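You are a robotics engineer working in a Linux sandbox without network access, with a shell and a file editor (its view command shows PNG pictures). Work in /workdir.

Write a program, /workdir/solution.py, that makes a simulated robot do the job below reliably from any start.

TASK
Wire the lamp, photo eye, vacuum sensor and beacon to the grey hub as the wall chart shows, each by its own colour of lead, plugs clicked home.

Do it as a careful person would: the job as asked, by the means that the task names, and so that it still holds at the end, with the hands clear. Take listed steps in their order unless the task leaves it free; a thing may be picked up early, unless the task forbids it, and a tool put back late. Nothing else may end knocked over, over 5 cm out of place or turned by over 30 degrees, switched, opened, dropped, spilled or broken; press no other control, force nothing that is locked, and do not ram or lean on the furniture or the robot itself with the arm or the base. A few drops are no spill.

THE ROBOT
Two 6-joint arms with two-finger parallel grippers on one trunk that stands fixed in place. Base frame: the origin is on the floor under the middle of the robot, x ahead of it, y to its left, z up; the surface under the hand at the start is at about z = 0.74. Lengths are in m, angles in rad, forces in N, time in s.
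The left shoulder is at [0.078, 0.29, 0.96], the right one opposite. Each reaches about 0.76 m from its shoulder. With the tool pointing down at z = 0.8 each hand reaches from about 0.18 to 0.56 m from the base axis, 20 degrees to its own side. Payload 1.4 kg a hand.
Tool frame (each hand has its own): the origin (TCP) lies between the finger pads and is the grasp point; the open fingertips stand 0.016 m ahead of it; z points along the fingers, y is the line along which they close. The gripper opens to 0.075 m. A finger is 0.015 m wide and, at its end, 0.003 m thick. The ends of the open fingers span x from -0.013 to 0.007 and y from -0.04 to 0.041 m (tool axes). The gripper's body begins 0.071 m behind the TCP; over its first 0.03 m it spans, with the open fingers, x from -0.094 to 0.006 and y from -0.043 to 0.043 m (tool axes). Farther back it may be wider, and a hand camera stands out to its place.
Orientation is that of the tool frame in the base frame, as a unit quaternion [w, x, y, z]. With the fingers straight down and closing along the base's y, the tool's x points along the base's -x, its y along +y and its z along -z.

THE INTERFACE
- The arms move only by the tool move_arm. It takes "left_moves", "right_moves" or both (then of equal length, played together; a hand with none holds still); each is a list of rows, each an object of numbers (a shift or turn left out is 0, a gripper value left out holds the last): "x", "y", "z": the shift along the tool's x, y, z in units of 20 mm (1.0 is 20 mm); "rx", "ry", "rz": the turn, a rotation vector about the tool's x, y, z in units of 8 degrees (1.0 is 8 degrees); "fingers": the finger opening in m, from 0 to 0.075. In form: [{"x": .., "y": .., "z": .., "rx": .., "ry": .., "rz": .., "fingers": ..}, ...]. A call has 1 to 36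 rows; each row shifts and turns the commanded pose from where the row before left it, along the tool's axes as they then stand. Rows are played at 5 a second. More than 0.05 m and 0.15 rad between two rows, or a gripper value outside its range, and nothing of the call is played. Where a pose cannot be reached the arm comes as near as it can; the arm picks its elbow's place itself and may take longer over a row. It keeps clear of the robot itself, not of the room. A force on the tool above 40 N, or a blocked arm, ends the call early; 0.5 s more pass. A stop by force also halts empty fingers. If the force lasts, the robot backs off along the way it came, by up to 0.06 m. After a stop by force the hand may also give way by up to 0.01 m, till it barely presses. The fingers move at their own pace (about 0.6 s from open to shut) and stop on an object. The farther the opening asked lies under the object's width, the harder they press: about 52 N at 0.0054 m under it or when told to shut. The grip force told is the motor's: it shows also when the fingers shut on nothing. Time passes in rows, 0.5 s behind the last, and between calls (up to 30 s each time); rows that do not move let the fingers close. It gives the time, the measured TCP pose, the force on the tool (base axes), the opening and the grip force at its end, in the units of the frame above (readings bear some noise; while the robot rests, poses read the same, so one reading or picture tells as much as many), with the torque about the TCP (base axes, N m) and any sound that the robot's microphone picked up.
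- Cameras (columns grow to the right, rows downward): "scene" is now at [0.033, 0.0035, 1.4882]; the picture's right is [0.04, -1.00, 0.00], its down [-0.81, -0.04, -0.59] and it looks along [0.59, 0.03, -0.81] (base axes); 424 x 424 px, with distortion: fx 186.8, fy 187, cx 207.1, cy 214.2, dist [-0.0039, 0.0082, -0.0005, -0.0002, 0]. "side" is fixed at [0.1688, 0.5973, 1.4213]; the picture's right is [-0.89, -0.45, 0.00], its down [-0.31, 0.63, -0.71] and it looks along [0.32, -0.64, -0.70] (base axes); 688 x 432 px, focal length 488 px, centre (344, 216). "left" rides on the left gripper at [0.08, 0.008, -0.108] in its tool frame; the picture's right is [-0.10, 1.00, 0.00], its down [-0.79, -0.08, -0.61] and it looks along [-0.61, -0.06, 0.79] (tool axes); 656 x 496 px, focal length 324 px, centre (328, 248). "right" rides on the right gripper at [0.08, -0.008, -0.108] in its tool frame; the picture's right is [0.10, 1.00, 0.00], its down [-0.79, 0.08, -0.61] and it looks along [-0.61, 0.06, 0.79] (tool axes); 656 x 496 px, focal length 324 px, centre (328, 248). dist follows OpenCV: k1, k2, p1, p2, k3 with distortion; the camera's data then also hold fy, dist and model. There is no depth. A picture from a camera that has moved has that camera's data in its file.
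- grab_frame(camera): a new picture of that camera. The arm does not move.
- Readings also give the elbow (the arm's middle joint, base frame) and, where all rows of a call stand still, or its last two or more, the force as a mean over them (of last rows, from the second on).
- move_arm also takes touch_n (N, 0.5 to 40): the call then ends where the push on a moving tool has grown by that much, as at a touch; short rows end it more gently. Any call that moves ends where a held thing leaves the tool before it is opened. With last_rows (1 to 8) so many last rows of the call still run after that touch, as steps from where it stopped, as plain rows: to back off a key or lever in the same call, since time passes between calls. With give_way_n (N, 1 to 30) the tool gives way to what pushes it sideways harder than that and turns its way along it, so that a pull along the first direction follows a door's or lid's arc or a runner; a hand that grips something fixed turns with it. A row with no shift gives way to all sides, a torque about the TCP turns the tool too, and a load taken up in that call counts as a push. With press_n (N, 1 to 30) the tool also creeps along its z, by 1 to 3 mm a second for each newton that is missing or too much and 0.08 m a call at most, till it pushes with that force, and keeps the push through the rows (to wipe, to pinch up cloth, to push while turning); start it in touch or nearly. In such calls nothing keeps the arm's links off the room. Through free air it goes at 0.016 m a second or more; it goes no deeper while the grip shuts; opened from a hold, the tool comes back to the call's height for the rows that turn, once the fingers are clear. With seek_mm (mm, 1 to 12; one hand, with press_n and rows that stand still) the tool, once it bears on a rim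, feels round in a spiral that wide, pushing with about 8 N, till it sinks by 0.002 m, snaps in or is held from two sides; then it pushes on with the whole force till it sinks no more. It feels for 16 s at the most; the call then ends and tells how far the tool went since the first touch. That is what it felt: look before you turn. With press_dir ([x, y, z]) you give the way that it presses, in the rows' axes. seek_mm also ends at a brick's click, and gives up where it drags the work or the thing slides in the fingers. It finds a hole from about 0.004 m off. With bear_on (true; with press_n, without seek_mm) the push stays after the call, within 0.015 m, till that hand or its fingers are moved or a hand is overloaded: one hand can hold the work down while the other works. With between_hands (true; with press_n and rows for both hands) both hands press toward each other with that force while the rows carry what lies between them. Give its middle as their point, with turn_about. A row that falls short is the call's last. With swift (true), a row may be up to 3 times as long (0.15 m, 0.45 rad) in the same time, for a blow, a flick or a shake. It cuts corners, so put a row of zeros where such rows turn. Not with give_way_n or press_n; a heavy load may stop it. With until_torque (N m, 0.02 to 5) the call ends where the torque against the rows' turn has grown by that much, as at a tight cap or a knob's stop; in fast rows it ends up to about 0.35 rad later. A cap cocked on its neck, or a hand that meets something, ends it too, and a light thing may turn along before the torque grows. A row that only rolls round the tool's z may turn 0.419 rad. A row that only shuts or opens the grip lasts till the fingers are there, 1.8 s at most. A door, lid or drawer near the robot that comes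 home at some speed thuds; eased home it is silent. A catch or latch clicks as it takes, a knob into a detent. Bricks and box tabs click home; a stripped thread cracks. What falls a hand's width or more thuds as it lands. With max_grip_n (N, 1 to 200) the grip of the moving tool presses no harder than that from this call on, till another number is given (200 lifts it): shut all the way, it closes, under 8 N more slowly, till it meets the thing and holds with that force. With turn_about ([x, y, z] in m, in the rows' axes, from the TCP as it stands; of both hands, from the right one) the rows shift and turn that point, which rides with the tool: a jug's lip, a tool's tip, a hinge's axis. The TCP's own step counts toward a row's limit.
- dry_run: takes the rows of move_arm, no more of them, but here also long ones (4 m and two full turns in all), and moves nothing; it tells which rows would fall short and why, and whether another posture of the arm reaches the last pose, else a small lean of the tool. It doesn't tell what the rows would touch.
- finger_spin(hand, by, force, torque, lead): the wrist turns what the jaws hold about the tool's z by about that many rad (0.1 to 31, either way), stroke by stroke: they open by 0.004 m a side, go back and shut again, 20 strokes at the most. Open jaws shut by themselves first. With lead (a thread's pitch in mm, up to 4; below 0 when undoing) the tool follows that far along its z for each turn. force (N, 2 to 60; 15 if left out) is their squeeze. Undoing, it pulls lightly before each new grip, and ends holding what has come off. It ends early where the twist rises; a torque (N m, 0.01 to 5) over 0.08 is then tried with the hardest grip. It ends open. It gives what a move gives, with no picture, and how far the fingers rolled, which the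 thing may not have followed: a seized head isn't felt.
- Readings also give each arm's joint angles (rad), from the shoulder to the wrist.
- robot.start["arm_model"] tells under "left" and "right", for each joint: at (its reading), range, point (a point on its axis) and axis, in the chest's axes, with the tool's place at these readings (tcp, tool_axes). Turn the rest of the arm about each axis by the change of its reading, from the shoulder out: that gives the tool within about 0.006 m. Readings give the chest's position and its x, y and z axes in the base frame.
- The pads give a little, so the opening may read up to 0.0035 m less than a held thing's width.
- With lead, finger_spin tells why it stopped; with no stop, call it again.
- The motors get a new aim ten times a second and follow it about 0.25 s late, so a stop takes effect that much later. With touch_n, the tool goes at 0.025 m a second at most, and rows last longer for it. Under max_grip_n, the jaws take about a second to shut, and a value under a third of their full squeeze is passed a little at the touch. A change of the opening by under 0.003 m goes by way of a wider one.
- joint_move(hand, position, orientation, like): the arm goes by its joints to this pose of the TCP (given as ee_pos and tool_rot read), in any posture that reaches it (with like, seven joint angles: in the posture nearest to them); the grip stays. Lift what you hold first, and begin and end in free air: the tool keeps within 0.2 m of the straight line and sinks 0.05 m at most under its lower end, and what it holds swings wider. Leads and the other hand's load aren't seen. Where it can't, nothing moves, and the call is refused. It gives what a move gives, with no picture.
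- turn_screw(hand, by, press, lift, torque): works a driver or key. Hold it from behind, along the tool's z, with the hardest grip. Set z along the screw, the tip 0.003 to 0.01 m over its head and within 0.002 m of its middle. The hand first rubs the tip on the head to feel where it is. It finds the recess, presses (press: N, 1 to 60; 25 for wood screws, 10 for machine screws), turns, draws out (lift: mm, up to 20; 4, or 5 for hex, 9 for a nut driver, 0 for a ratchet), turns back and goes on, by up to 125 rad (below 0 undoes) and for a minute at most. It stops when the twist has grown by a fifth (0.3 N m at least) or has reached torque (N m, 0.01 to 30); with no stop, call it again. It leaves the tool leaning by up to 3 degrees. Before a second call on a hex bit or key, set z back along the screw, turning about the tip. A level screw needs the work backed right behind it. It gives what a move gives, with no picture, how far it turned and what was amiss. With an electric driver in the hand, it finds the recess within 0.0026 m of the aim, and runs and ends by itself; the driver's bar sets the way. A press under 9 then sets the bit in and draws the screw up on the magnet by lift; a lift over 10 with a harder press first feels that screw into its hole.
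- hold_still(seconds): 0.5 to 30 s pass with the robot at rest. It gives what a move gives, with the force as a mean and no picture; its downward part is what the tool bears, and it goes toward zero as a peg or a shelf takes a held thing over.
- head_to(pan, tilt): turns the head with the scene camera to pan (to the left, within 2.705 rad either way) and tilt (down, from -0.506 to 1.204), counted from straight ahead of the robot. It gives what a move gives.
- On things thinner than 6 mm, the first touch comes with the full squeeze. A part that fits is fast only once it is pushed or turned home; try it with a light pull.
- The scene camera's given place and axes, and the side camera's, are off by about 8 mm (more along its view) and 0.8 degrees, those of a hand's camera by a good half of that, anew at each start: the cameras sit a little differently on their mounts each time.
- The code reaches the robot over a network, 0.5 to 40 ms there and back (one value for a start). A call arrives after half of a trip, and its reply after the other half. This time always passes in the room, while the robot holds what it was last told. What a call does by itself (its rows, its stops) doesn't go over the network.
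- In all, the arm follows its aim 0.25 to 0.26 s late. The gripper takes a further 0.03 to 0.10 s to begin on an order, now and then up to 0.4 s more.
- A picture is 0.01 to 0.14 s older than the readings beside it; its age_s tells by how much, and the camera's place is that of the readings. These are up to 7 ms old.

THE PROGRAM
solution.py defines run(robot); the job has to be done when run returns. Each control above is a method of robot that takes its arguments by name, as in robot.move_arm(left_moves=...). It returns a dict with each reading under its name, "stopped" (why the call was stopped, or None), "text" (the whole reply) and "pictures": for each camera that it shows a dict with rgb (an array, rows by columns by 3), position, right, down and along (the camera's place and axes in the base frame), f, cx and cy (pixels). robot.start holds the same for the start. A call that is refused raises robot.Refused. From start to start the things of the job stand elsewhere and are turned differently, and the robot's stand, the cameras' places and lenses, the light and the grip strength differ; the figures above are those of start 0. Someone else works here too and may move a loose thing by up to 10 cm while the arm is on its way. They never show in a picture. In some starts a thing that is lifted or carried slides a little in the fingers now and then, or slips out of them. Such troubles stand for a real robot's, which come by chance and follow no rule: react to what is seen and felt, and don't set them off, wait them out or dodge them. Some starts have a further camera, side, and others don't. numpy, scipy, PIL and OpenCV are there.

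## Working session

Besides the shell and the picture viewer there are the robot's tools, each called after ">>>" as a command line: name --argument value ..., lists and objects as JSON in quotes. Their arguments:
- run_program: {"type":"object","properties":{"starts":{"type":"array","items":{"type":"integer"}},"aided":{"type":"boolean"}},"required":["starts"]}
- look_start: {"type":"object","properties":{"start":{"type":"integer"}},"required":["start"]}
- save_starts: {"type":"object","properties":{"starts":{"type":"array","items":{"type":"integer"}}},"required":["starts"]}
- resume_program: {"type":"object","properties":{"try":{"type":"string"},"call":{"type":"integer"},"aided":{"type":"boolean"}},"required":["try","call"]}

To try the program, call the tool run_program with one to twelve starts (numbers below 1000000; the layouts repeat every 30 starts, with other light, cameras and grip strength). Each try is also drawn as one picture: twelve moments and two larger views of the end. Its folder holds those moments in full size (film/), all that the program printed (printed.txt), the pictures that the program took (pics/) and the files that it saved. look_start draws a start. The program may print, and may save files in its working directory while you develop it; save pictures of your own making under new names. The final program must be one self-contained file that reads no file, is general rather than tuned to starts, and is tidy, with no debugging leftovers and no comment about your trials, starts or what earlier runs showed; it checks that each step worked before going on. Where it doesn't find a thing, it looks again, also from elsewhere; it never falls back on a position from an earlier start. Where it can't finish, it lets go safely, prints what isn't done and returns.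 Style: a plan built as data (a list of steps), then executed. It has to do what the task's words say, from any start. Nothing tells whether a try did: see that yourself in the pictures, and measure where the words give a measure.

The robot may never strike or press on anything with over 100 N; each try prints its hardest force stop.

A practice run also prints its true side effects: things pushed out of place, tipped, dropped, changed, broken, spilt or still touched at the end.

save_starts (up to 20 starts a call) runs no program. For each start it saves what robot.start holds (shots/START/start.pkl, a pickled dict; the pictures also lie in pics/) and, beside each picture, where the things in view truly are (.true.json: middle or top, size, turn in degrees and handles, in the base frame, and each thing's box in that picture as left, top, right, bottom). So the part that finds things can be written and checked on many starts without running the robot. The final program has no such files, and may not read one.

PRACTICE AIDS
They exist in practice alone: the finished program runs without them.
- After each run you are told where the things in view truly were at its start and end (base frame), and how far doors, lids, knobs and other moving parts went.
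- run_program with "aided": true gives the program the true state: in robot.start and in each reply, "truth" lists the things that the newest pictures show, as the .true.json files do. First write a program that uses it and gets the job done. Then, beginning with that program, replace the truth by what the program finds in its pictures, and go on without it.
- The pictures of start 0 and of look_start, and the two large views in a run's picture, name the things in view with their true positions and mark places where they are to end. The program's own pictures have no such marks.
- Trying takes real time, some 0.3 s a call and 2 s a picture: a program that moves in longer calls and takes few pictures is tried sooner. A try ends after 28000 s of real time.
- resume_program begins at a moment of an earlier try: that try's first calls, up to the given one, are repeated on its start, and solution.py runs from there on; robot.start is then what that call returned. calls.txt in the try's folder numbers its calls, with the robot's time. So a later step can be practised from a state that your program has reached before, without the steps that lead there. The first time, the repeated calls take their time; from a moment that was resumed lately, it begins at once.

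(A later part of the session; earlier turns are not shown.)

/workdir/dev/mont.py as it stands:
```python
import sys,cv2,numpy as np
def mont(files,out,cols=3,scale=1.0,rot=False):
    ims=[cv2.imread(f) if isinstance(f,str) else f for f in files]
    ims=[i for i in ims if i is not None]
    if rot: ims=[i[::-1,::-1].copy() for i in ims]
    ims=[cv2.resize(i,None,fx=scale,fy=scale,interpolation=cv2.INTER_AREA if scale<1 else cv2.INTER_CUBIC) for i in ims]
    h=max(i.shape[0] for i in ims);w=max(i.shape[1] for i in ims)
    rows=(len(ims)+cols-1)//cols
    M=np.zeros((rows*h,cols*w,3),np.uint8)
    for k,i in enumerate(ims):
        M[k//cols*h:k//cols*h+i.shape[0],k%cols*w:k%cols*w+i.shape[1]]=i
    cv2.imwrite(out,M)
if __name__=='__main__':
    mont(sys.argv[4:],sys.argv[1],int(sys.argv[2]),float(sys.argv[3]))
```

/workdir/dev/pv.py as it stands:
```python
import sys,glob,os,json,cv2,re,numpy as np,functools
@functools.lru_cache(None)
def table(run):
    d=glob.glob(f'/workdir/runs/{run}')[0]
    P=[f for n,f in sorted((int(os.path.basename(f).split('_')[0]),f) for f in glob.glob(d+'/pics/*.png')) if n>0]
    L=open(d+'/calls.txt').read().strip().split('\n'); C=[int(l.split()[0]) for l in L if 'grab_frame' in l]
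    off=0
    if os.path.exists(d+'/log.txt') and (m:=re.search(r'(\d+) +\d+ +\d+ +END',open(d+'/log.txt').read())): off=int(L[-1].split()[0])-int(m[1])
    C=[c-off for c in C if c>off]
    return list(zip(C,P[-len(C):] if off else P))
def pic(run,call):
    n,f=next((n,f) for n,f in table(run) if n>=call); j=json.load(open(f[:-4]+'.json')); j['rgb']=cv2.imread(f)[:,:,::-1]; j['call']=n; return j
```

```bash
cd /workdir; cat src/e_job.py src/d_arm.py
```

```text
# ---------------------------------------------------------------- choosing poses

FRONT_GRIP, REAR_GRIP, GRIP_SPACING = 0.0175, -0.002, 0.0195
PICK_OPENING, PINCH_OPENING, TAKE_OPENING, RELEASE_OPENING, SHUT = 0.027, 0.013, 0.04, 0.03, 0.013
WITHDRAWAL = 0.045
PUSHES = (11, 20, 27)
# Angles in degrees from the fingers' direction to the plug's, toward the camera, and what each costs.
PASSING_ANGLES = {-105: 0, -90: 0.1, -120: 0.25, 111: 0.45, 125: 1.3}
SHIFTING_ANGLES = {-55: 0.4, -70: 0.1, -90: 0, -120: 0.2, 60: 0.4, 90: 0.1, 115: 0.5}
PINCHING_ANGLES = {-70: 0.5, -90: 0, -110: 0.5, 70: 0.5, 90: 0, 110: 0.5}
SEATING_ANGLES = {0: 0, -8: 0.3, 15: 1.0, -15: 0.8, -28: 1.7, -40: 2.2}
# A lead keeps the bend that it lay in. Its loop falls toward the wall if the plugs are turned so as to open that bend.
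SPLAYS = {"first": 1.9, "wide": 1.3, "narrow": -1.9}


@dataclass
class TableGrasp:
    """A way to have the fingers round a lying plug."""
    cost: float
    arm: Arm
    plug: Plug
    along: float
    opening: float
    angle: float
    roll: float

    def pose(self):
        yaw = np.arctan2(self.plug.axis[1], self.plug.axis[0])
        R = grasp_axes(heading(yaw), closing_line(yaw, heading(yaw), self.roll + np.pi * (self.angle > 0)), self.angle)
        centre = np.minimum(self.plug.centre, [np.inf, np.inf, TABLE + BODY_RADIUS + 0.001])
        return centre + self.along * heading(yaw) - R @ PAD, R


def spare_room(gaps, balls, centre, growth):
    """The least gap, after an allowance that grows with the distance from the work."""
    return (gaps - growth * np.clip(norm(balls - centre) - 0.02, 0, 0.2)).min(-1)


def closing_line(yaw, axis, roll):
    level = np.cross(UP, heading(yaw))
    return level * np.cos(roll)[..., None] + np.cross(axis, level) * np.sin(roll)[..., None]


def held_angle(plug):
    return np.arctan2(plug.axis[0], plug.axis[2])


def held_along(plug):
    return (PAD - plug.centre) @ plug.axis


def plug_in_hand(colour, angle, along):
    axis = np.array([np.sin(angle), 0, np.cos(angle)])
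    return Plug(colour, PAD - along * axis, axis)


def lifted(p, R):
    back = p - 0.025 * R[..., 2]
    return back + UP * np.maximum(TRAVEL_FLOOR + 0.035 - back[..., 2:], 0.02)


def table_grasp(arm, plug, along, angles, opening=PICK_OPENING):
    """The cheapest grasp at one place along a lying plug."""
    angle, roll = np.radians(grid(list(angles), [0, 8, -8, 16, -16, 24, -24, 32, -32]))
    p, R = TableGrasp(0, arm, plug, along, opening, angle, roll).pose()
    q = arm.joints_for(p, R)
    cost = np.maximum(arm.effort(q), arm.effort(arm.joints_for(lifted(p, R), R))) + 8 * roll ** 2
    cost += np.repeat(list(angles.values()), len(angle) // len(angles))
    balls = arm_balls(arm.hand, q, opening)
    over_table = np.where(BALL_RADII > 0.006, balls[..., 2] - TABLE, 1)
    gaps = [arm.bench.distance(balls) - 0.002, arm.bench.lying_distance(balls, plug.centre), over_table]
    spare = spare_room(np.minimum.reduce(gaps) - BALL_RADII, balls, plug.centre + along * plug.axis, 0.06)
    cost += np.where(spare > -0.0035, 300 * np.maximum(0.003 - spare, 0), np.inf)
    best = cost.argmin()
    return TableGrasp(cost[best], arm, plug, along, opening, angle[best], roll[best])


def clutter(bench, plug, along, opening=PICK_OPENING):
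    """The share of the ground between a plug and the outsides of the open fingers that leads cover."""
    out = np.arange(0.008, opening / 2 + 0.005, 0.001)
    s, across = grid(np.linspace(-0.007, 0.007, 8), np.r_[-out, out])
    points = plug.centre + np.outer(along + s, plug.axis) + np.outer(across, np.cross(UP, plug.axis))
    others = bench.covered(points, [colour for colour in COLOURS if colour != plug.colour])
    return np.mean(others | bench.covered(points, [plug.colour]) & (abs(across) > 0.011))


def turn_wanted(arm, q, name):
    """How far the plug that the arm holds in this socket is still to be turned about the vertical.

    A lead leaves the hand toward the camera. Its splay counts from the robot's side, away from the other socket.
    """
    bench, partner = arm.bench, arm.bench.partner(name)
    span = bench.sockets[partner] - bench.sockets[name]
    splay = SPLAYS["first" if partner not in bench.plugged else "narrow" if bench.narrow(name) else "wide"]
    x, base = forward(arm.hand, q)[1][..., 0], SIDE[arm.hand] * q[..., 0]
    return np.pi + np.sign(span[1]) * splay - base - (np.arctan2(x[..., 1], x[..., 0]) - base) % (2 * np.pi)


def seating_pose(arm, held, name):
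    """The cheapest turn of the hand about the plug in this socket: cost and tool axes."""
    bench, socket = arm.bench, arm.bench.sockets[name]
    upright = Rotation.align_vectors([-UP], [held.axis])[0].as_matrix()
    R = turn(np.outer(np.arange(72) * np.pi / 36, UP)) @ upright
    p = socket + SEATED * UP - R @ held.centre
    q, above = arm.joints_for(p, R), arm.joints_for(p + 0.06 * UP, R)
    cost = np.maximum(arm.effort(q), arm.effort(above)) - 0.1 * norm(q - arm.joints)
    if bench.cramped:
        awry = abs(turn_wanted(arm, q, name))
        cost += np.interp(awry, [0, 0.35, 0.9, 2, 6], [0, 0.25, 0.7 if bench.narrow(name) else 1.8, 2.5, 5])
    else:
        cost += 0.1 * R[:, 0, 0]
    spare = np.minimum.reduce([spare_room(arm.room(at, RELEASE_OPENING), arm_balls(arm.hand, at, RELEASE_OPENING), socket, 0.06)
                               for at in (q, above)])
    cost += np.where(spare > 0.002, 100 * np.maximum(0.01 - spare, 0), np.inf)
    # A push is an aim far below the hand, and the robot takes no aim that lies in its own body.
    pushing = arm_balls(arm.hand, arm.sprung(arm.readings_at(q), PUSHES[1], held.centre), SHUT)
    cost += np.clip(70 * (BALL_RADII + 0.003 - box_distance(pushing, *PLATFORM)).max(-1), 0, 2)
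    return cost.min(), R[cost.argmin()]


def plan_stroke(arm, way):
    """Tool poses a tenth of a radian apart that turn the held plug about the vertical, and which is the present one."""
    p, R = arm.pose
    centre, turns = p + R @ arm.held.centre, turn(np.outer(way * np.arange(-8, 9) / 10, UP))
    places, axes = centre + turns @ (p - centre), turns @ R
    q = arm.joints_for(places, axes)
    spare = spare_room(arm.room(q, RELEASE_OPENING), arm_balls(arm.hand, q, RELEASE_OPENING), centre, 0.06)
    free = (arm.margin(q) > 0.05) & (spare > min(0.002, spare[8] - 0.001))
    back, on = (np.cumprod(side).sum() for side in (free[7::-1], free[9:]))
    return list(zip(places, axes))[8 - back:9 + on], back


def seating_costs(arm, sockets):
    """For each angle at which the arm could hold a plug to seat it in one of the sockets, the cost."""
    costs = {angle: cost + min(seating_pose(arm, plug_in_hand(None, np.radians(angle), REAR_GRIP), name)[0] + extra
                               for name, extra in sockets.items()) for angle, cost in SEATING_ANGLES.items()}
    return {angle: cost for angle, cost in costs.items() if np.isfinite(cost)}


def passing_costs(arms, sockets):
    """For each giver and angle at which it could hold a plug, the extra cost of getting it seated by the other hand."""
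    def misfit(giving, taking):
        return np.inf if giving > 0 and (taking > 0 or giving + taking < 110) else 0.025 * abs(abs(giving) + taking - 108)

    table = []
    for giver in arms:
        seating = seating_costs(giver.other, sockets).items()
        table.append([cost + min((onward + misfit(angle, other) for other, onward in seating), default=np.inf)
                      for angle, cost in PASSING_ANGLES.items()])
    return {giver: dict(zip(PASSING_ANGLES, costs - np.min(table, initial=10))) for giver, costs in zip(arms, table)}


def with_turning(costs, giver, plug):
    """Plugs are passed on pointing to the giver's side; turning one that way drags its lead about, or even twists it."""
    turning = np.arccos(np.clip(plug.axis @ heading(np.radians(-70 * SIDE[giver.hand])), -1, 1))
    return {angle: cost + 0.4 * turning + 2 * (angle > 0) * max(turning - 1.3, 0) for angle, cost in costs.items()}


def taking_way(p, R):
    """The taker comes down on the lead from above, then forward along it."""
    return [p - 0.05 * R[..., 2] + 0.05 * UP, p - 0.04 * R[..., 2] + 0.006 * UP, p - 0.022 * R[..., 2], p]


def plan_passing(giver, sockets):
    """The giver's posture, and the taker's place along the plug, angle and line of closing; None if there is no way.

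    The giver stays steep, so that the lead cannot come to lie on it.
    """
    bench, taker, held = giver.bench, giver.other, giver.held
    now, angles = held.moved(*giver.pose), seating_costs(taker, sockets)
    along = min(REAR_GRIP, held_along(held) - GRIP_SPACING - 0.002 * (held_angle(held) > 0))
    if not angles or along < -0.009:
        return None
    behind, y, z, yaw, dip = grid([0.02, 0.07, 0.12, 0.17], np.linspace(-0.16, 0.16, 5), [0.89, 0.92, 0.95],
                                  np.radians(np.arange(0, 360, 15)), np.radians([0, 10, 20, 30, 40]))
    place, axis = np.c_[bench.hub[0] + behind, y, z], heading(yaw) * np.cos(dip)[:, None] - np.outer(np.sin(dip), UP)
    rolls = np.radians(np.arange(-45, 46, 15)) + np.pi * (held_angle(held) > 0)
    R = grasp_axes(axis[:, None], closing_line(yaw[:, None], axis[:, None], rolls), held_angle(held))
    giving, leaving = (giver.joints_for(place[:, None] - R @ (held.centre + back * UP), R) for back in (0, WITHDRAWAL))
    giving_cost = giver.effort(giving) + np.where(R[..., 2, 2] < -0.62, 1.5 * R[..., 2, 2], np.inf)
    giving_cost += (3 * norm((place - now.centre)[:, :2]) + 5 * abs(z - 0.925) + 6 * np.maximum(0.11 - behind, 0)
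                    + 0.3 * np.arccos(np.clip(heading(yaw) @ now.axis, -1, 1)))[:, None]
    good = np.isfinite(giving_cost).any(1) & bench.within_reach(held.colour, place, axis)
    place, axis, yaw, giving, leaving, giving_cost = (values[good] for values in (place, axis, yaw, giving, leaving, giving_cost))
    tilt, angle = np.radians(grid([0, 15, -15, 30, -30, 180, 165, 195, 150, 210], list(angles)))
    R = grasp_axes(axis[:, None], closing_line(yaw[:, None], axis[:, None], tilt), angle)
    way = [taker.joints_for(p, R) for p in taking_way((place + along * axis)[:, None] - R @ PAD, R)]
    taking_cost = np.maximum(taker.effort(way[0]), taker.effort(way[-1])) + 1.5 * R[..., 2, 2] + 1.5 * np.sin(tilt) ** 2
    taking_cost += np.tile(list(angles.values()), len(tilt) // len(angles)) + (1 if bench.cramped else -0.25) * R[..., 2, 0]
    taking_cost += 4 * abs(np.sin(tilt)) * (R[..., 2, 0] > 0.85)
    cost = giving_cost[:, :, None] + taking_cost[:, None] + 2 * (angle > 0) * (held_angle(held) > 0)
    choices = np.argwhere(np.isfinite(cost))
    choices = choices[np.argsort(cost[tuple(choices.T)])]
    stages = [(giving, SHUT, way[-1], SHUT), *((q, RELEASE_OPENING, way[-1], SHUT) for q in (giving, leaving)),
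              *((giving, SHUT, q, TAKE_OPENING) for q in way[::-1])]
    for batch in np.array_split(choices[:40000], 100):
        for offering, giver_width, taking, taker_width in stages:
            k, g, t = batch.T
            mine, theirs = arm_balls(giver.hand, offering[k, g], giver_width), arm_balls(taker.hand, taking[k, t], taker_width)
            room = np.minimum(bench.distance(mine, True), bench.distance(theirs, True)) - BALL_RADII
            batch = batch[(spare_room(gaps_between(mine, theirs), mine, place[k, None], 0.12) > 0.0025) & (room.min(-1) > 0.012)]
        for k, g, t in batch:
            return giving[k, g], along, angle[t], R[k, t, :, 1]
    return None


def plan_laying(arm, sockets, tries):
    """Where to lay the held plug so that it is easy to pick up for passing on, even if its lead pushes it astray."""
    bench, now = arm.bench, arm.held.moved(*arm.pose)
    givers = passing_costs((arm, arm.other), sockets)
    angle = np.degrees(held_angle(arm.held))
    angles = {np.copysign(np.clip(abs(angle), 58, 125), angle): 0}
    options, caution = [], min(1 + tries / 2, 3)
    for x, y, yaw in zip(*grid([0.08, 0.12, 0.16], np.linspace(-0.2, 0.2, 9), np.arange(12) * np.pi / 6)):
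        plug = Plug(now.colour, np.array([bench.hub[0] + x, y, TABLE + BODY_RADIUS]), heading(yaw))
        grasp = table_grasp(arm, plug, held_along(arm.held), angles)
        if np.isfinite(grasp.cost) and bench.within_reach(plug.colour, plug.centre, plug.axis):
            grasp.cost += 3 * norm(plug.centre - now.centre) + 0.5 * np.arccos(np.clip(plug.axis @ now.axis, -1, 1))
            grasp.cost += 12 * max((now.centre - plug.centre) @ now.axis, 0)
            grasp.cost += crowding(bench, plug.centre + 0.01 * plug.axis, plug.colour)
            strayed = Plug(plug.colour, plug.centre + [0.02 * caution, 0, 0], unit(plug.axis + [0.15 * caution, 0, 0]))
            grasp.cost += caution * min(8, *(table_grasp(giver, strayed, FRONT_GRIP, with_turning(costs, giver, plug)).cost
                                             for giver, costs in givers.items()))
            options.append(grasp)
    return min(options, key=lambda grasp: grasp.cost, default=None)


def plan_hanging(arm, socket):
    """The postures that hoist a lead by one plug and lower the other plug onto an open place of the table."""
    bench = arm.bench
    places = np.transpose(grid(bench.hub[0] + np.r_[0.1, 0.14], socket[1] + np.r_[-0.18, -0.12, 0.12, 0.18], [TABLE]))
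    yaw, dip = grid(np.arange(-4, 5) * np.pi / 8, [-0.3, 0, 0.3])
    R = turn(np.outer(yaw, UP)) @ turn(np.outer(dip - np.pi / 2, [0, 1, 0])) @ FINGERS_DOWN
    hangers = np.array([0 * places + socket + 0.5 * UP, places + 0.55 * UP, places + 0.3 * UP])
    q = arm.joints_for(hangers[:, :, None] + 0.07 * R[:, :, 2], R)
    cost = np.where(arm.travel_gap(q, SHUT) > 0.02, arm.effort(q), np.inf).sum(0)
    cost += np.array([[crowding(bench, place, arm.held.colour) + 4 * abs(place[1])] for place in places])
    k, j = np.unravel_index(cost.argmin(), cost.shape)
    return q[:, k, j] if np.isfinite(cost[k, j]) else []


def plan_swinging(arm, pinch, socket):
    """The cost and the tool poses for turning a pinched lead round its plug, away from the robot."""
    share = np.linspace(0, 1, 13)[:, None, None]
    first, way, lean = grid(np.r_[-0.4, 0, 0.4, 2.74, 3.14, 3.54], [1, -1], [0, 0.2, -0.2])
    bearing = np.arctan2(*(pinch - socket)[1::-1])
    yaws = share * (way * (-way * bearing % (2 * np.pi)))[:, None] * UP
    swings = turn(yaws.reshape(-1, 3)).reshape(*yaws.shape, 3)
    R = turn(np.outer(lean, [0, 1, 0])) @ swings @ turn(np.outer(first, UP)) @ FINGERS_DOWN
    rise = np.sin(np.pi * share)
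    p = socket + swings @ (pinch - socket) * (1 - rise * [0.3, 0.3, 0]) + 0.012 * rise * UP
    q, above = arm.joints_for(p, R), arm.joints_for(p + 0.07 * UP, R)
    free = np.cumprod((np.minimum(arm.margin(q), arm.margin(above)) > 0.07) & (arm.room(q, 0.02).min(-1) > 0), 0)
    cost = 0.2 * abs(np.sin(first)) + abs(lean) - 0.3 * free.sum(0) + 0.1 * norm(q[0] - arm.joints)
    cost = np.where(free[6], cost, np.inf)
    best = cost.argmin()
    return cost[best], arm, list(zip(p[:, best], R[:, best]))[:free[:, best].sum()]
< truncated lines 260-304 >
...self.aim[0] - self.reading()[0])

    @property
    def pose(self):
        return self.calibration.poses(self.hand, inverse(self.hand, *self.reading()), self.calibration.state)[0]

    @property
    def joints(self):
        return self.joints_for(*self.pose)

    def joints_for(self, p, R):
        return inverse(self.hand, p - R @ self.calibration.tool_shift(self.hand), R)

    def readings_at(self, q):
        return q - self.calibration.joint_error(self.hand, q)

    def aim_for(self, q):
        return forward(self.hand, self.readings_at(q))

    def sprung(self, readings, push, point):
        """The joint aims with which the joints' springs push down at a point that is given in tool axes."""
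        p, R, points, axes = chain(self.hand, readings)
        torque = np.cross(axes, (p + R @ point)[..., None, :] - points) @ (-push * UP)
        return np.clip(readings + torque / STIFFNESS, JOINT_LOW, JOINT_HIGH)

    def margin(self, q):
        offsets = self.calibration.state[Calibration.PART[self.hand]][:6]
        return np.minimum(joint_margin(q), joint_margin(q - offsets))

    def effort(self, q):
        """A cost for postures: the way there, joints near their limits, a straight elbow, and variety after setbacks."""
        margin = self.margin(q)
        cost = 0.15 * norm(q - self.joints) + 3 * np.maximum(0.25 - margin, 0) + 3 * np.maximum(0.9 - q[..., 2], 0)
        return np.where(margin > 0.07, cost + 0.3 * min(self.setbacks, 4) * self.dice.random(cost.shape), np.inf)

    def room(self, q, width, travelling=False):
        """The gap between each ball of the arm and what stands round it."""
        return self.bench.distance(arm_balls(self.hand, q, width), travelling) - BALL_RADII

    def travel_gap(self, q, width):
        mine, theirs = arm_balls(self.hand, q, width), arm_balls(self.other.hand, self.other.joints, self.other.width)
        return np.minimum(self.bench.distance(mine, True) - BALL_RADII, gaps_between(mine, theirs)).min(-1)

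    def listen(self, reply):
        for line in re.findall("^heard.*", reply["text"], re.MULTILINE):
            self.bench.heard.update(re.findall("snap|pop", line))
        return reply

    def play(self, aims, width=None, rest=0):
        """Send the tool through these aims, one to a row."""
        aims = [self.aim, *aims]
        aims += aims[-1:] * rest
        for first in range(0, len(aims) - 1, MOST_ROWS):
            p, R = map(np.array, zip(*aims[first:first + MOST_ROWS + 1]))
            back = np.swapaxes(R[:-1], 1, 2)
            steps = np.c_[apply(back, np.diff(p, axis=0)) / ROW_SHIFT, rotvec(back @ R[1:]) / ROW_TURN].round(9)
            rows = [dict(zip(("x", "y", "z", "rx", "ry", "rz"), step)) for step in steps.tolist()]
            if width is not None:
                rows[0]["fingers"] = float(width)
            try:
                self.reply = self.other.reply = self.listen(self.robot.move_arm(**{f"{self.hand}_moves": rows}))
            except self.robot.Refused as refusal:
                raise Setback(str(refusal)) from refusal
            if self.reply["stopped"]:
                self.aim, self.astray = self.reading(), True
                raise Setback(self.reply["stopped"])
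            if short := re.search(r"row (\d+):.*?short by ([\d.]+) m", self.reply["text"]):
                row = int(short[1])
                self.aim, self.astray = (p[row] - float(short[2]) * unit(p[row] - p[row - 1]), R[row]), True
                raise OutOfReach(f"the {self.hand} arm cannot go on")
            self.aim = p[-1], R[-1]
            for step in np.diff(inverse(self.hand, p, R), axis=0):
                self.wound = np.clip(self.wound + step, -FRICTION, FRICTION)

    def anchor(self):
        """Rows are relative, and the robot drops what it cannot reach of them; so agree on the aim afresh."""
        if not self.astray:
            return
        aim, told = self.reading(), [list(self.reply[f"{self.hand}_{name}"]) for name in ("ee_pos", "tool_rot", "joint angles")]
        with suppress(self.robot.Refused):
            reply = self.robot.joint_move(hand=self.hand, position=told[0], orientation=told[1], like=told[2])
            self.reply = self.other.reply = self.listen(reply)
            self.aim, self.astray, self.wound = aim, False, np.zeros(6)
        if self.lag > 0.02 and norm(self.force) < 6:
            self.aim = self.reading()

    def follow(self, path, step, width=None, rest=0):
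        """Play a dense path of aims in rows no longer than `step`."""
        p, R = path
        turns = norm(rotvec(np.swapaxes(R[:-1], 1, 2) @ R[1:]))
        swings = abs(np.diff(inverse(self.hand, p, R), axis=0)).max(-1)
        length = np.cumsum(np.maximum.reduce([norm(np.diff(p, axis=0)) / step, turns / 0.12, swings / (4 * step + 0.03)]))
        marks = np.linspace(0, length[-1], int(length[-1]) + 2)[1:-1]
        self.play([(p[i], R[i]) for i in [*np.searchsorted(length, marks) + 1, -1]], width, rest)

    def aim_at(self, p, R, step=0.012, width=None, rest=0):
        share = np.linspace(0, 1, 300)[:, None]
        before, axes = self.aim
        self.follow((before + share * (p - before), axes @ turn(share * rotvec(axes.T @ R))), step, width, rest)

    def slide(self, p, R, step=0.012, width=None, rest=0):
        """Move the tool in a straight line."""
        self.aim_at(*self.aim_for(self.joints_for(p, R)), step, width, rest)

    def sweep(self, poses):
        self.play([self.aim_for(self.joints_for(*pose)) for pose in poses])

    def shift(self, offset, step=0.012, rest=0):
        self.aim_at(self.aim[0] + offset, self.aim[1], step, rest=rest)

    def draw(self, poses, most_lag):
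        """Slide through these poses until the hand is held back sideways, and tell how many it has got to."""
        for count, pose in enumerate(poses):
            self.slide(*pose)
            if norm((self.aim[0] - self.reading()[0]) * [1, 1, 0.5]) > most_lag:
                return count
        return len(poses)

    def settle(self, p, R, tolerance, way, slack, steps=6):
        """Lead the aim on until the soft joints have brought the tool to this pose, within `slack` along the way."""
        wanted, axes = self.aim_for(self.joints_for(p, R))
        force = self.force
        for _ in range(steps):
            at, turned = self.reading()
            miss, twist = wanted - at, rotvec(axes @ turned.T)
            miss -= way * (miss @ way if abs(miss @ way) < slack else np.copysign(slack / 2, miss @ way))
            if norm(miss) < tolerance and norm(twist) < 0.025:
                return
            step = inverse(self.hand, at + miss, turn(0.8 * twist) @ turned) - inverse(self.hand, at, turned)
            unwinding = np.where(abs(step) > 0.002, np.copysign(FRICTION, step) - self.wound, 0)
            gain = 1.0 if norm(miss) > 0.006 else 0.85
            self.aim_at(*forward(self.hand, inverse(self.hand, *self.aim) + gain * step + unwinding), 0.008)
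            if self.lag > 0.025 or norm(self.force - force) > 18:
                self.aim_at(*self.reading())
                raise Setback(f"the {self.hand} hand is held back")

    def route(self, goal, width):
        """A path of joint angles that keeps clear: straight for the tool or the joints, bent aside if need be."""
        start = self.joints
        need = min(0.02, self.travel_gap(np.array([start, goal]), width).min() - 0.003)

        def path(straight, bend, count):
            share = np.linspace(0, 1, count)[:, None]
            p, R = forward(self.hand, start + share * (goal - start))
            p = p + straight * (p[0] + share * (p[-1] - p[0]) - p)
            return inverse(self.hand, p + np.minimum(1, 2 * np.sin(np.pi * share)) * bend, R)

        lowest = (arm_balls(self.hand, path(1, 0, 6)[1:-1], width)[..., 2] - BALL_RADII).min()
        lift = np.clip(OVER_LEADS - lowest, 0, min(0.06, 0.15 * norm(goal - start)))
        bends = np.transpose(grid([0, 0.05, -0.05, 0.11], [0, 0.08, -0.08], sorted({0, lift, 0.03, 0.07, 0.13})))
        least_margin = min(0.05, self.margin(np.array([start, goal])).min() - 0.01)
        for bend, straight in itertools.product(bends[np.argsort(norm(bends - lift * UP))], (1, 0.5, 0)):
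            q = path(straight, bend, 40)
            if self.margin(q).min() > least_margin and self.travel_gap(q, width).min() > need:
                return path(straight, bend, 900)
        raise Setback(f"no clear way for the {self.hand} arm")

    def travel(self, goal, width=None, rest=1):
        self.anchor()
        p, R = self.aim_for(self.route(goal, max(self.width, width or 0)))
        fade = np.linspace(1, 0, len(p))[:, None]
        path = p + fade * (self.aim[0] - p[0]), turn(fade * rotvec(self.aim[1] @ R[0].T)) @ R
        self.follow(path, 0.025 if self.held else 0.038, width, rest)
        if self.lag > 0.025:
            self.follow((path[0][::-1], path[1][::-1]), 0.025, rest=2)
            self.astray = True
            raise Setback(f"the {self.hand} hand is held back")

    def grip(self, width):
        self.play([], width, rest=3)

    def take(self, plug):
        """Close on a plug that is at this pose, and tell whether the fingers hold just that."""
        local = plug.seen_from(*self.pose)
        self.grip(0)
        if GRIP_RANGE[0] < self.width < GRIP_RANGE[1]:
            self.held = self.gripped = Plug(plug.colour, local.centre * [1, 0, 1], unit(local.axis * [1, 0, 1]))
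        return self.held is not None

    def check_held(self, view):
        """Measure how the plug sits between the fingers: about as it was gripped, unless it has clearly slid."""
        if self.width < GRIP_RANGE[0]:
            raise Setback("the plug has left the fingers")
        p, R = view.tool
        slide, sink, tip = grid(np.arange(-9, 10) * 0.0015, np.arange(-4, 5) * 0.0015, np.arange(-8, 9) * 0.08)
        tipped = turn(np.outer(tip, [0, 1, 0]))
        axes = tipped @ self.gripped.axis
        centres = PAD + tipped @ (self.gripped.centre - PAD) + slide[:, None] * axes + sink[:, None] * np.cross(axes, [0, 1, 0])
        scores = plug_scores(view, self.held.colour, p + centres @ R.T, axes @ R.T, 0.0011)
        scores -= 5 * abs(slide) + 15 * abs(sink) + 0.3 * abs(tip)
        near, far = (Plug(self.held.colour, centres[k], axes[k]).moved(p, R)
                     for k in (np.argmax(scores - (tip != 0) - (abs(slide) > 0.005)), scores.argmax()))
        plug, share = fit_plug(view, near, self.gripped.moved(p, R), R, [0.0015, 0.0003, 0.0015], [0.02, 0.006, 0.02])
        if share < 0.85:
            slid, better = fit_plug(view, far, far, R, [0.0015, 0.0003, 0.0015], [0.08, 0.006, 0.08])
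            end_on = slid.axis @ unit(slid.centre - view.place) > 0.975
            needed = 0.5 if share < 0.28 else 1 if end_on else 0.7 if share < 0.5 else 0.88
            if better > max(share + 0.15, needed):
                plug, share, self.gripped = slid, better, slid.seen_from(p, R)
        if share > 0.5:
            self.held = plug.seen_from(p, R)

    def park(self, lift=0):
        place = np.array([0.28 + lift / 2, -0.35 * SIDE[self.hand], 0.98 + lift])
        goal = inverse(self.hand, place, turn([0, -6 * lift, 0]) @ FINGERS_DOWN)
        if norm(goal - self.joints) > 0.2:
            self.travel(goal, rest=0)

    def exert(self, push, point):
        self.astray = True
        with suppress(OutOfReach):
            self.aim_at(*forward(self.hand, self.sprung(inverse(self.hand, *self.reading()), push, point)), 0.007, rest=2)

    def rub(self, p, R, reach, point):
        """Lead the tool round this pose in a spiral at its present height, pushing down lightly."""
        share = np.r_[0, 0, np.linspace(0.25, 1, 32), 0, 0]
        places = p * [1, 1, 0] + self.pose[0][2] * UP + reach * share[:, None] * heading(9 * np.pi * share)
        aims = list(zip(*forward(self.hand, self.sprung(self.readings_at(self.joints_for(places, R)), 5, point))))
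        with suppress(OutOfReach):
            self.aim_at(*aims[0])
            self.play(aims)

    def picture(self):
        return self.listen(self.robot.grab_frame(camera=self.hand))["pictures"][self.hand]

    def look(self, learn=False):
        """Take a picture; with `learn`, the rings in it first improve the calibration."""
        picture, calibration = self.picture(), self.calibration
        place, axes = nominal_mount(self.hand)
        R = picture_axes(picture) @ axes.T
        q = inverse(self.hand, picture["position"] - R @ place, R)
        tool, camera = calibration.poses(self.hand, q, calibration.state)
        view = View(picture, *camera)
        view.hide_hand(*tool, self.width)

        def add(rings):
            calibration.add(self.hand, q, view.focal, rings)
            view.tool, (view.place, view.axes) = calibration.poses(self.hand, q, calibration.state)

        if learn and self.sighting_count() < 5:
            if not (rings := calibration.match(self.hand, q, view)):
                return view
            add(rings)
            calibration.sightings.pop()
        if learn:
            found = [find_ring(view, socket, 0.008) for socket in calibration.sockets.values()]
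            if rings := {k: view.project(ring) - view.middle for k, ring in enumerate(found) if ring is not None}:
                add(rings)
        return view

    def sighting_count(self):
        return sum(sighting[0] == self.hand for sighting in self.calibration.sightings)

    def viewpoints(self, target, distances, leans):
        """Postures in the clear from which the camera sees the target, and how far each leans."""
        distance, lean, toward, roll = grid(distances, leans, np.arange(8) * np.pi / 4, np.arange(12) * np.pi / 6)
        level = turn([0, np.arcsin(-CLEAR_SIGHT[0]), 0]) @ FINGERS_DOWN
        R = turn(heading(toward) * lean[:, None]) @ turn(roll[:, None] * UP) @ level
        p = target - distance[:, None] * (R @ CLEAR_SIGHT) - R @ nominal_mount(self.hand)[0]
        q = self.joints_for(p, R)
        good = np.flatnonzero((self.margin(q) > 0.12) & ((lean > 0) | (toward == 0)))
        good = good[self.travel_gap(q[good], OPEN) > (0.025 if self.sighting_count() > 3 else 0.045)]
        if not len(good):
            raise Setback(f"the {self.hand} camera cannot get a view")
        return q[good], lean[good]

    def best_viewpoint(self, target, distance, like=None):
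        """The cost and the posture for looking down on a place, if wanted with tool axes like the given ones."""
        q, lean = self.viewpoints(target, [distance, distance + 0.04], [0, 0.2, 0.4, 0.65])
        cost = self.effort(q) + 2 * lean + 2 * lean ** 2
        if like is not None:
            cost += 1.2 * norm(rotvec(like.T @ forward(self.hand, q)[1]))
        return cost.min(), q[cost.argmin()]

    def look_at(self, target, distance, like=None):
        self.other.park()
        self.travel(self.best_viewpoint(target, distance, like)[1], OPEN)
        return self.look(learn=True)
```

```bash
cd /workdir; ls; ls dev; ls runs 2>/dev/null | tail -15; cat dev/lg.sh; cat dev/show.py | head -40; cat dev/mkres.py; cat dev/resume.py
```

```text
__pycache__
dev
pics
runs
shots
solution.py
src
src_v1
src_v2
src_v3
src_v4
src_v5
src_v6
src_v7
src_v8
src_v9
start0
ba.py
ba0.pkl
ba1.pkl
ba13.pkl
base.py
batch.sh
bl.py
build.sh
c1.py
cams0.pkl
ch.py
cr.py
e.py
ed.py
em.py
em2.py
exp.py
f1.py
fing.pkl
fing.py
g1.py
geo.py
h1.py
hk.py
ho.py
ho2.py
ho3.py
hook.py
kin.py
l1.py
l2.py
lay.py
lg.sh
lib.py
ls.py
lv.py
mkres.py
mont.py
names.py
o.py
o2.py
obs.py
obs0.pkl
obs1.pkl
obs13.pkl
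ov.py
pb.py
prof.py
pv.py
resume.py
rod.py
rod1.py
rod2.py
rod3.py
rod4.py
rod5.py
rp.py
rs.py
s1.py
s2.py
s3.py
s4.py
s5.py
se.py
se2.py
se3.py
se4.py
se5.py
show.py
sm.py
smoke.py
sol.py
sp.py
st.py
st2.py
sy.py
t1.py
t2.py
t3.py
t4.py
t5.py
tru.py
tw1.py
tw2.py
twin.py
vis.py
vw.py
w1.py
w2.py
wb.py
wr.py
zoom.py
042_start205
043_start205
044_start193
045_start211
045_start220
045_start221
045_start222
045_start223
045_start227
045_start230
045_start231
045_start232
045_start235
045_start237
045_start239
#!/bin/bash
awk -v a=$2 -v b=$3 '$1+0>=a && $1+0<=b {$2="";$3="";print}' /workdir/runs/$1/log.txt | grep -v "stops so far\|exert 0.0\|> search\|> let_go\|> recover" | cut -c1-${4:-130}
import sys,glob,cv2,os
sys.path.insert(0,'/workdir/dev')
from mont import mont
# show.py RUN cols scale call...   (dNN = debug crop, fNN = film frame, sNN = saved side picture)
d=glob.glob(f'/workdir/runs/{sys.argv[1]}')[0]; ims=[]
from pv import table
C,P=zip(*table(sys.argv[1]))
for a in sys.argv[4:]:
    if a[0]=='d': f=next(f for f in sorted(glob.glob(d+'/d[0-9]*')) if int(os.path.basename(f)[1:5])>=int(a[1:])); t=''
    elif a[0]=='f': f=sorted(glob.glob(d+'/film/*'))[int(a[1:])]; t=os.path.basename(f)
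    elif a[0] in 'sc': n,f=next((n,f) for n,f in zip(C,P) if n>=int(a[1:]) and {'s':'side','c':'scene'}[a[0]] in f); t='%d'%n
    else: n,f=next((n,f) for n,f in zip(C,P) if n>=int(a)); t='%d %s'%(n,f.split('_')[-1][:-4])
    im=cv2.imread(f); cv2.putText(im,t,(5,22),0,.7,(255,0,255),2); ims.append(im)
mont(ims,'/tmp/m.png',int(sys.argv[2]),float(sys.argv[3]))
from vw import *
run,call=sys.argv[1],int(sys.argv[2]); R=[r for r in recs(run) if r[1]<=call]; M={}
for r in R:
    c=bench(r).calibration; car=r[5][1]@sol.turn(c.state[c.PART[r[2]]][15:]); M[r[2]]=((car.T@(r[3]-r[5][0])).tolist(),(car.T@r[4]).tolist())
open('/tmp/saved.py','w').write('\nSAVED=%r\n'%dict(state=R[-1][8].tolist(),mounts=M,plugged=R[-1][9])+'def PLAN(job): '+sys.argv[3]+'\n')


# ======== dev resume
def restore(robot):
    job=Wiring(robot); c=job.bench.calibration
    c.state=np.array(SAVED['state']); c.prior=c.state.copy(); c.spread=np.eye(len(c.state))*1e-7; c.prior_weight=np.linalg.inv(c.spread)
    c.mounts={h:(np.array(a),np.array(b)) for h,(a,b) in SAVED['mounts'].items()}
    q=inverse('left',np.array([.3,.1,.95]),FINGERS_DOWN); c.sightings=[('left',q,324,[4,5],c.predict('left',q,324)[0][4:6])]
    Arm.sighting_count=lambda s:10
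    job.bench.plugged=dict(SAVED['plugged']); job.bench.chart={'red':('X2','lamp'),'yellow':('X1','eye'),'green':('X3','beacon'),'blue':('X4','vacuum')}
    return job
def _run(robot):
    job=restore(robot); PLAN(job)
```

```bash
cd /workdir; dev/lg.sh 045_start227 300 620 120 | head -120; ls runs/045_start227 | head; ls runs/045_start227/film
```

```text
300   fit share 1.00 moved [-0. 0.3 -1.1]
304   grip right w 13.2 F [-0.1 -0. 2.1] at [ 0.299 -0.033 0.757] z [-0.08 -0.25 -0.97]
306   fit share 1.00 moved [-0. -0.1 1.4]
306   held right a -102.0 s 16.2 off -1.9 w 13.2
306   > pass_over right [0.256 0.463 1.672 1.17 1.034 1.258] -0.003 0.000 [0.866 0.5 0. ]
308   fit share 1.00 moved [-0.2 -0.2 0.9]
308   held right a -102.1 s 16.2 off -2.4 w 13.2
312   fit share 0.91 moved [-2.7 -0.1 -0.5]
315   grip left w 12.6 F [-1.1 2.1 0.3] at [ 0.33 -0.072 0.921] z [ 0.5 -0.8 -0.32]
318   > seat left X1 .
322   fit share 0.94 moved [-0. -0.4 -1.4]
322   held left a -0.4 s -5.1 off -1.0 w 12.9
324   fit share 0.94 moved [-0.1 -0.5 -1.4]
324   held left a -0.5 s -5.1 off -1.1 w 12.9
327   fit share 1.00 moved [-0.1 -0.5 -1.3]
327   held left a -0.4 s -5.0 off -1.1 w 12.9
332   exert -11.0 F [ 0.6 -0.4 6.4] pin [-0.7 1.6 1.8] tilt 0.2
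333   TEXT ['heard: snap']
333   exert -20.0 F [ 0.9 -0.8 12. ] pin [-1.5 3.3 -3.8] tilt 0.3
334   > twist left 38
338   grip left w 12.9 F [-1.3 -0.2 0.3] at [0.219 0.149 0.807] z [ 0.01 -0.02 -1. ]
339   twisted F [ 2. -1.9 0.7] T [0.02, 0.03, 0.02] lag 2.3
342   > pick yellow {'eye': 5}
343   anchor left lag 4.6 moved [-0.4 0.2 0.6]
345   seen ybb [ 0.368 -0.005 0.744] yaw 11
345   grasp right cost 2.5 s 14.5 open 27 a -90 roll -8 [ 0.368 -0.005 0.744]
349   fit share 1.00 moved [ 0.6 1.3 -1.1]
353   grip right w 13.2 F [-1. -0.3 2.1] at [0.382 0.001 0.756] z [ 0.03 -0.14 -0.99]
355   fit share 1.00 moved [1.6 0.3 1.2]
355   held right a -89.5 s 13.1 off -1.7 w 13.2
355   > pass_over right [0.4 0.536 1.729 0.778 0.737 1.163] -0.006 0.000 [ 0.339 0.92 -0.198]
357   fit share 1.00 moved [ 1.2 -1.4 -0.3]
357   held right a -89.4 s 13.1 off -1.9 w 13.2
361   fit share 0.54 moved [-8. 5.1 1.6]
363   fit share 0.63 moved [ 1.8 -0.9 -0.8]
365   fit share 0.71 moved [-0.6 -0.5 -0.2]
371   grip left w 12.9 F [-1.2 2. -0.3] at [0.326 0.007 0.925] z [ 0.68 -0.37 -0.64]
374   > seat left eye .
378   fit share 0.94 moved [ 0.2 -0.8 1. ]
378   held left a 0.9 s -4.9 off 0.1 w 12.9
380   fit share 0.95 moved [ 0. -0.6 0.5]
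380   held left a 0.6 s -5.4 off 0.3 w 12.9
388   exert -11.0 F [ 1.9 -0.3 5.8] pin [-0.9 0.7 3.6] tilt 0.3
389   TEXT ['heard: snap']
389   exert -20.0 F [ 1.6 -0.6 8.7] pin [-2.8 1.2 -1.2] tilt 0.4
390   > twist left 18
391   twisted F [1.8 0.9 0.8] T [-0.02, 0.0, -0.06] lag 1.1
394   > connect blue X4 vacuum
394   > pick blue {'vacuum': 0, 'X4': 5}
395   anchor left lag 6.1 moved [-0.1 -0.1 -0.1]
398   seen bb [ 0.406 -0.017 0.746] yaw 96 [ 0.448 -0.013 0.746] yaw 96
401   fit share 0.97 moved [ 0. -1.1 0.7]
401   grasp left cost 0.9 s 17.5 open 27 a 111 roll 0 [ 0.406 -0.018 0.747]
404   fit share 0.88 moved [ 0.6 1.1 -1.3]
410   grip left w 13.2 F [0.2 0.1 3.4] at [0.403 0.001 0.755] z [ 0.03 -0.37 -0.93]
412   fit share 0.44 moved [-0.2 -0.3 1.2]
412   fit share 0.44 moved [-0.4 0.5 0.1] SLID
412   held left a 112.0 s 14.9 off 0.1 w 13.2
412   > pass_over left [ 0.545 0.351 1.72 0.634 0.962 -0.886] -0.007 0.000 [-1. 0. 0.]
414   fit share 0.44 moved [-0.3 0.3 1.3]
414   fit share 0.56 moved [-0.5 0.5 -0.3] SLID
414   held left a 112.0 s 14.9 off 0.1 w 13.2
418   fit share 1.00 moved [-1.8 -6.4 -1.2]
421   grip right w 12.9 F [ 0.6 -0.3 0.6] at [ 0.387 -0.02 0.919] z [ 0.01 0.95 -0.32]
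424   > seat right vacuum .
428   fit share 0.94 moved [ 0. 0.5 -0.6]
428   held right a -0.6 s -6.7 off 0.2 w 12.9
430   fit share 1.00 moved [-0. 0.7 -1.3]
430   held right a -0.9 s -7.5 off 0.4 w 12.9
434   exert -11.0 F [0.5 0.4 7.9] pin [-0.7 0.2 4.6] tilt 0.3
435   TEXT ['heard: snap']
435   exert -20.0 F [ 0.6 0.8 14.4] pin [-1. -0.2 -0.6] tilt 0.2
439   > pick blue {'X4': 5}
440   anchor right lag 3.3 moved [ 0.4 0. -0.3]
442   seen b [0.455 0.016 0.745] yaw 61
445   fit share 1.00 moved [-2.5 0.4 0.6]
445   grasp left cost 2.3 s 17.5 open 27 a -90 roll -24 [0.452 0.017 0.745]
448   fit share 1.00 moved [ 0.4 0.9 -0.1]
454   grip left w 12.6 F [-1.1 1.1 3.5] at [0.462 0.032 0.758] z [ 0.38 -0.2 -0.9 ]
456   fit share 1.00 moved [-0.3 -1.2 -2.3]
456   held left a -90.3 s 18.6 off -4.2 w 12.6
456   > pass_over left [0.367 0.333 2.101 0.157 0.887 1.808] -0.002 0.000 [-0.753 0.627 0.198]
458   fit share 1.00 moved [-0.5 -2.4 -0.9]
458   held left a -90.3 s 18.7 off -4.3 w 12.6
462   fit share 1.00 moved [-3.3 -3.1 -0.5]
467   grip right w 12.9 F [-1.4 -1.7 0.1] at [ 0.381 -0.01 0.929] z [ 0.43 0.65 -0.63]
470   > seat right X4 .
474   fit share 0.94 moved [ 0.1 -0.4 -0.9]
474   held right a -0.3 s -2.6 off 0.3 w 12.9
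476   fit share 0.88 moved [ 0.1 -0.4 -0.6]
476   held right a -0.2 s -2.4 off 0.3 w 12.9
480   exert -11.0 F [ 0.4 -0. 7.2] pin [-0.2 0.1 5.8] tilt 0.1
481   TEXT ['heard: snap']
481   exert -20.0 F [ 0.6 0.6 17.2] pin [-0.7 -0.3 -0.2] tilt 0.3
482   > twist right 19
483   twisted F [-0.3 0.6 2.1] T [0.02, 0.07, -0.1] lag 0.4
486   > tidy
487   anchor right lag 7.9 moved [-0.4 0.2 -0.2]
502   on robot ('green', array([186., -36., 835.])) ('green', array([186., -86., 830.]))
502   > swing_away green [ 0.186 -0.036 0.835]
507   grip right w 0.0 F [-0.2 0.4 0.7] at [ 0.186 -0.036 0.83 ] z [-0.2 -0. -0.98]
520   draw [ 0.2 2.3 -2.4] right 13 of 13 at [0.31 0.046 0.833] x [ 0.69 -0.72 -0.14] F [-3.8 -3.8 -1.1]
537   draw [ 2.7 -1.6 -4.9] right 16 of 16 at [0.422 0.035 0.814] x [ 0.69 -0.71 -0.15] F [ 0.5 0.8 -0.1]
539   TEXT ['right hand out of reach, approached as far as the arm can: row 3 (row 3: joint 4 at its end (1 is at the sh
540   TEXT ['right hand out of reach, approached as far as the arm can: row 3 (row 3: joint 4 at its end (1 is at the sh
541   anchor right lag 7.9 moved [-0.3 0.1 2.3]
556   on robot ('green', array([186., -40., 815.])) ('green', array([186., -90., 815.]))
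556   > swing_away green [ 0.186 -0.09 0.815]
561   grip right w 0.0 F [0.1 0.1 0.8] at [ 0.187 -0.09 0.811] z [ 0. -0. -1.]
574   draw [-0.6 2.6 -2.8] right 13 of 13 at [0.363 0.045 0.814] x [ 0.59 -0.81 0. ] F [-2. -3.6 -0.7]
591   draw [ 1.3 -1.6 -4.3] right 16 of 16 at [0.469 0.03 0.812] x [ 0.6 -0.8 0. ] F [-1.4 -1.5 0.5]
608   on robot ('green', array([186., -38., 815.])) ('green', array([186., -90., 815.]))
608   > swing_away green [ 0.186 -0.038 0.815]
calls.txt
d0081_fit.jpg
d0084_fit.jpg
d0094_fit.jpg
d0096_fit.jpg
d0100_fit.jpg
d0113_fit.jpg
d0115_fit.jpg
d0135_fit.jpg
d0138_fit.jpg
00_0s.png
01_39s.png
02_81s.png
03_118s.png
04_164s.png
05_231s.png
06_322s.png
07_446s.png
08_612s.png
09_718s.png
10_839s.png
11_976s.png
```

```bash
cd /workdir; dev/lg.sh 045_start227 70 300 140 | grep -v "fit share\|held \|exert" | head -70; cd dev; python3 show.py 045_start227 3 0.8 490 492 494 496 498 f5
```

```text
72   cal [-0.1 -0.5 0.6 0.9 2.4 2. ] [ 0.06 -0.01 0.87 1.21 0.82] [-0.2 -0.3 -0.4] [ 0.15 -0.16 -0.01] hub [0.2201 0.074 0.7724] [5, 3, 7, 5
72   > read_chart
76   chart {'red': ('X2', 'lamp'), 'yellow': ('X1', 'eye'), 'green': ('X3', 'beacon'), 'blue': ('X4', 'vacuum')}
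76   > connect red X2 lamp
76   > pick red {'lamp': 0, 'X2': 5}
78   seen rrggb [0.293 0.182 0.748] yaw -87 [0.337 0.181 0.747] yaw -88
81   grasp right cost 2.6 s 17.5 open 27 a 111 roll 0 [0.292 0.181 0.746]
92   grip right w 12.9 F [-1.2 -2.3 1.2] at [0.294 0.158 0.757] z [-0.02 0.35 -0.93]
94   > pass_over right [ 0.867 0.693 1.204 0.778 0.994 -0.825] -0.002 0.000 [0.966 0.259 0. ]
106   grip left w 12.6 F [-0.1 -0.5 -0.3] at [0.334 0.171 0.918] z [ 0.23 -0.91 -0.34]
109   > seat left lamp .
125   TEXT ['heard: snap']
129   > pick red {'X2': 5}
130   anchor left lag 3.6 moved [ 0. 0.1 -0.1]
132   seen ryygbb [0.333 0.179 0.748] yaw -86
135   grasp right cost 1.5 s 17.5 open 27 a 111 roll 0 [0.332 0.178 0.748]
147   grip right w 12.9 F [0.3 0.4 2.2] at [0.333 0.157 0.756] z [-0.03 0.37 -0.93]
149   > pass_over right [ 0.866 0.685 1.232 0.736 0.974 -0.814] -0.005 0.000 [0.966 0.259 0. ]
158   grip left w 12.6 F [ 1.4 1. -0. ] at [0.334 0.173 0.912] z [ 0.22 -0.92 -0.33]
161   > seat left X2 .
175   TEXT ['heard: snap']
179   > connect green X3 beacon
179   > pick green {'X3': 0, 'beacon': 5}
180   anchor left lag 5.2 moved [-0.1 0.2 0.1]
182   seen yggbb [0.334 0.083 0.748] yaw -53 [0.294 0.075 0.749] yaw -82
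185   grasp right cost 0.8 s 17.5 open 27 a 111 roll 0 [0.292 0.073 0.75 ]
198   grip right w 12.6 F [-0.9 -1.1 0.8] at [0.297 0.052 0.758] z [-0.05 0.36 -0.93]
200   > pass_over right [ 0.778 0.349 1.752 0.455 1.06 -0.636] -0.006 0.000 [ 1. -0. 0.]
213   grip left w 12.6 F [-1.4 -0.6 0.4] at [0.337 0.098 0.924] z [ 0. -0.94 -0.34]
216   > seat left X3 .
228   TEXT ['heard: snap']
232   > pick green {'beacon': 5}
233   anchor left lag 5.9 moved [ 0.3 0. -0.4]
235   seen ygbb [0.33 0.058 0.749] yaw -30
235   grasp left cost 1.3 s 17.5 open 27 a -105 roll 0 [0.33 0.058 0.749]
243   grip left w 13.2 F [-1.4 1.1 0.7] at [0.346 0.048 0.759] z [-0.23 0.13 -0.96]
245   > pass_over left [0.234 0.461 1.717 1.06 0.924 1. ] -0.004 0.000 [-0.707 0.707 0. ]
254   grip right w 12.9 F [-1.4 -1.6 0.5] at [0.324 0.067 0.919] z [ 0.69 0.64 -0.33]
257   > seat right beacon .
276   rub F [-2.8 1.2 6.2] pin [0.5 6.1 9.3]
281   anchor right lag 7.0 moved [ 0.2 0.6 -0.1]
290   TEXT ['heard: snap']
294   > connect yellow X1 eye
294   > pick yellow {'X1': 0, 'eye': 5}
295   anchor right lag 3.8 moved [ 0.2 -0.2 -0.1]
297   seen yy [ 0.334 -0.064 0.745] yaw 71 [ 0.294 -0.051 0.746] yaw 72
297   grasp right cost 1.2 s 17.5 open 27 a -105 roll 0 [ 0.294 -0.051 0.746]
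```

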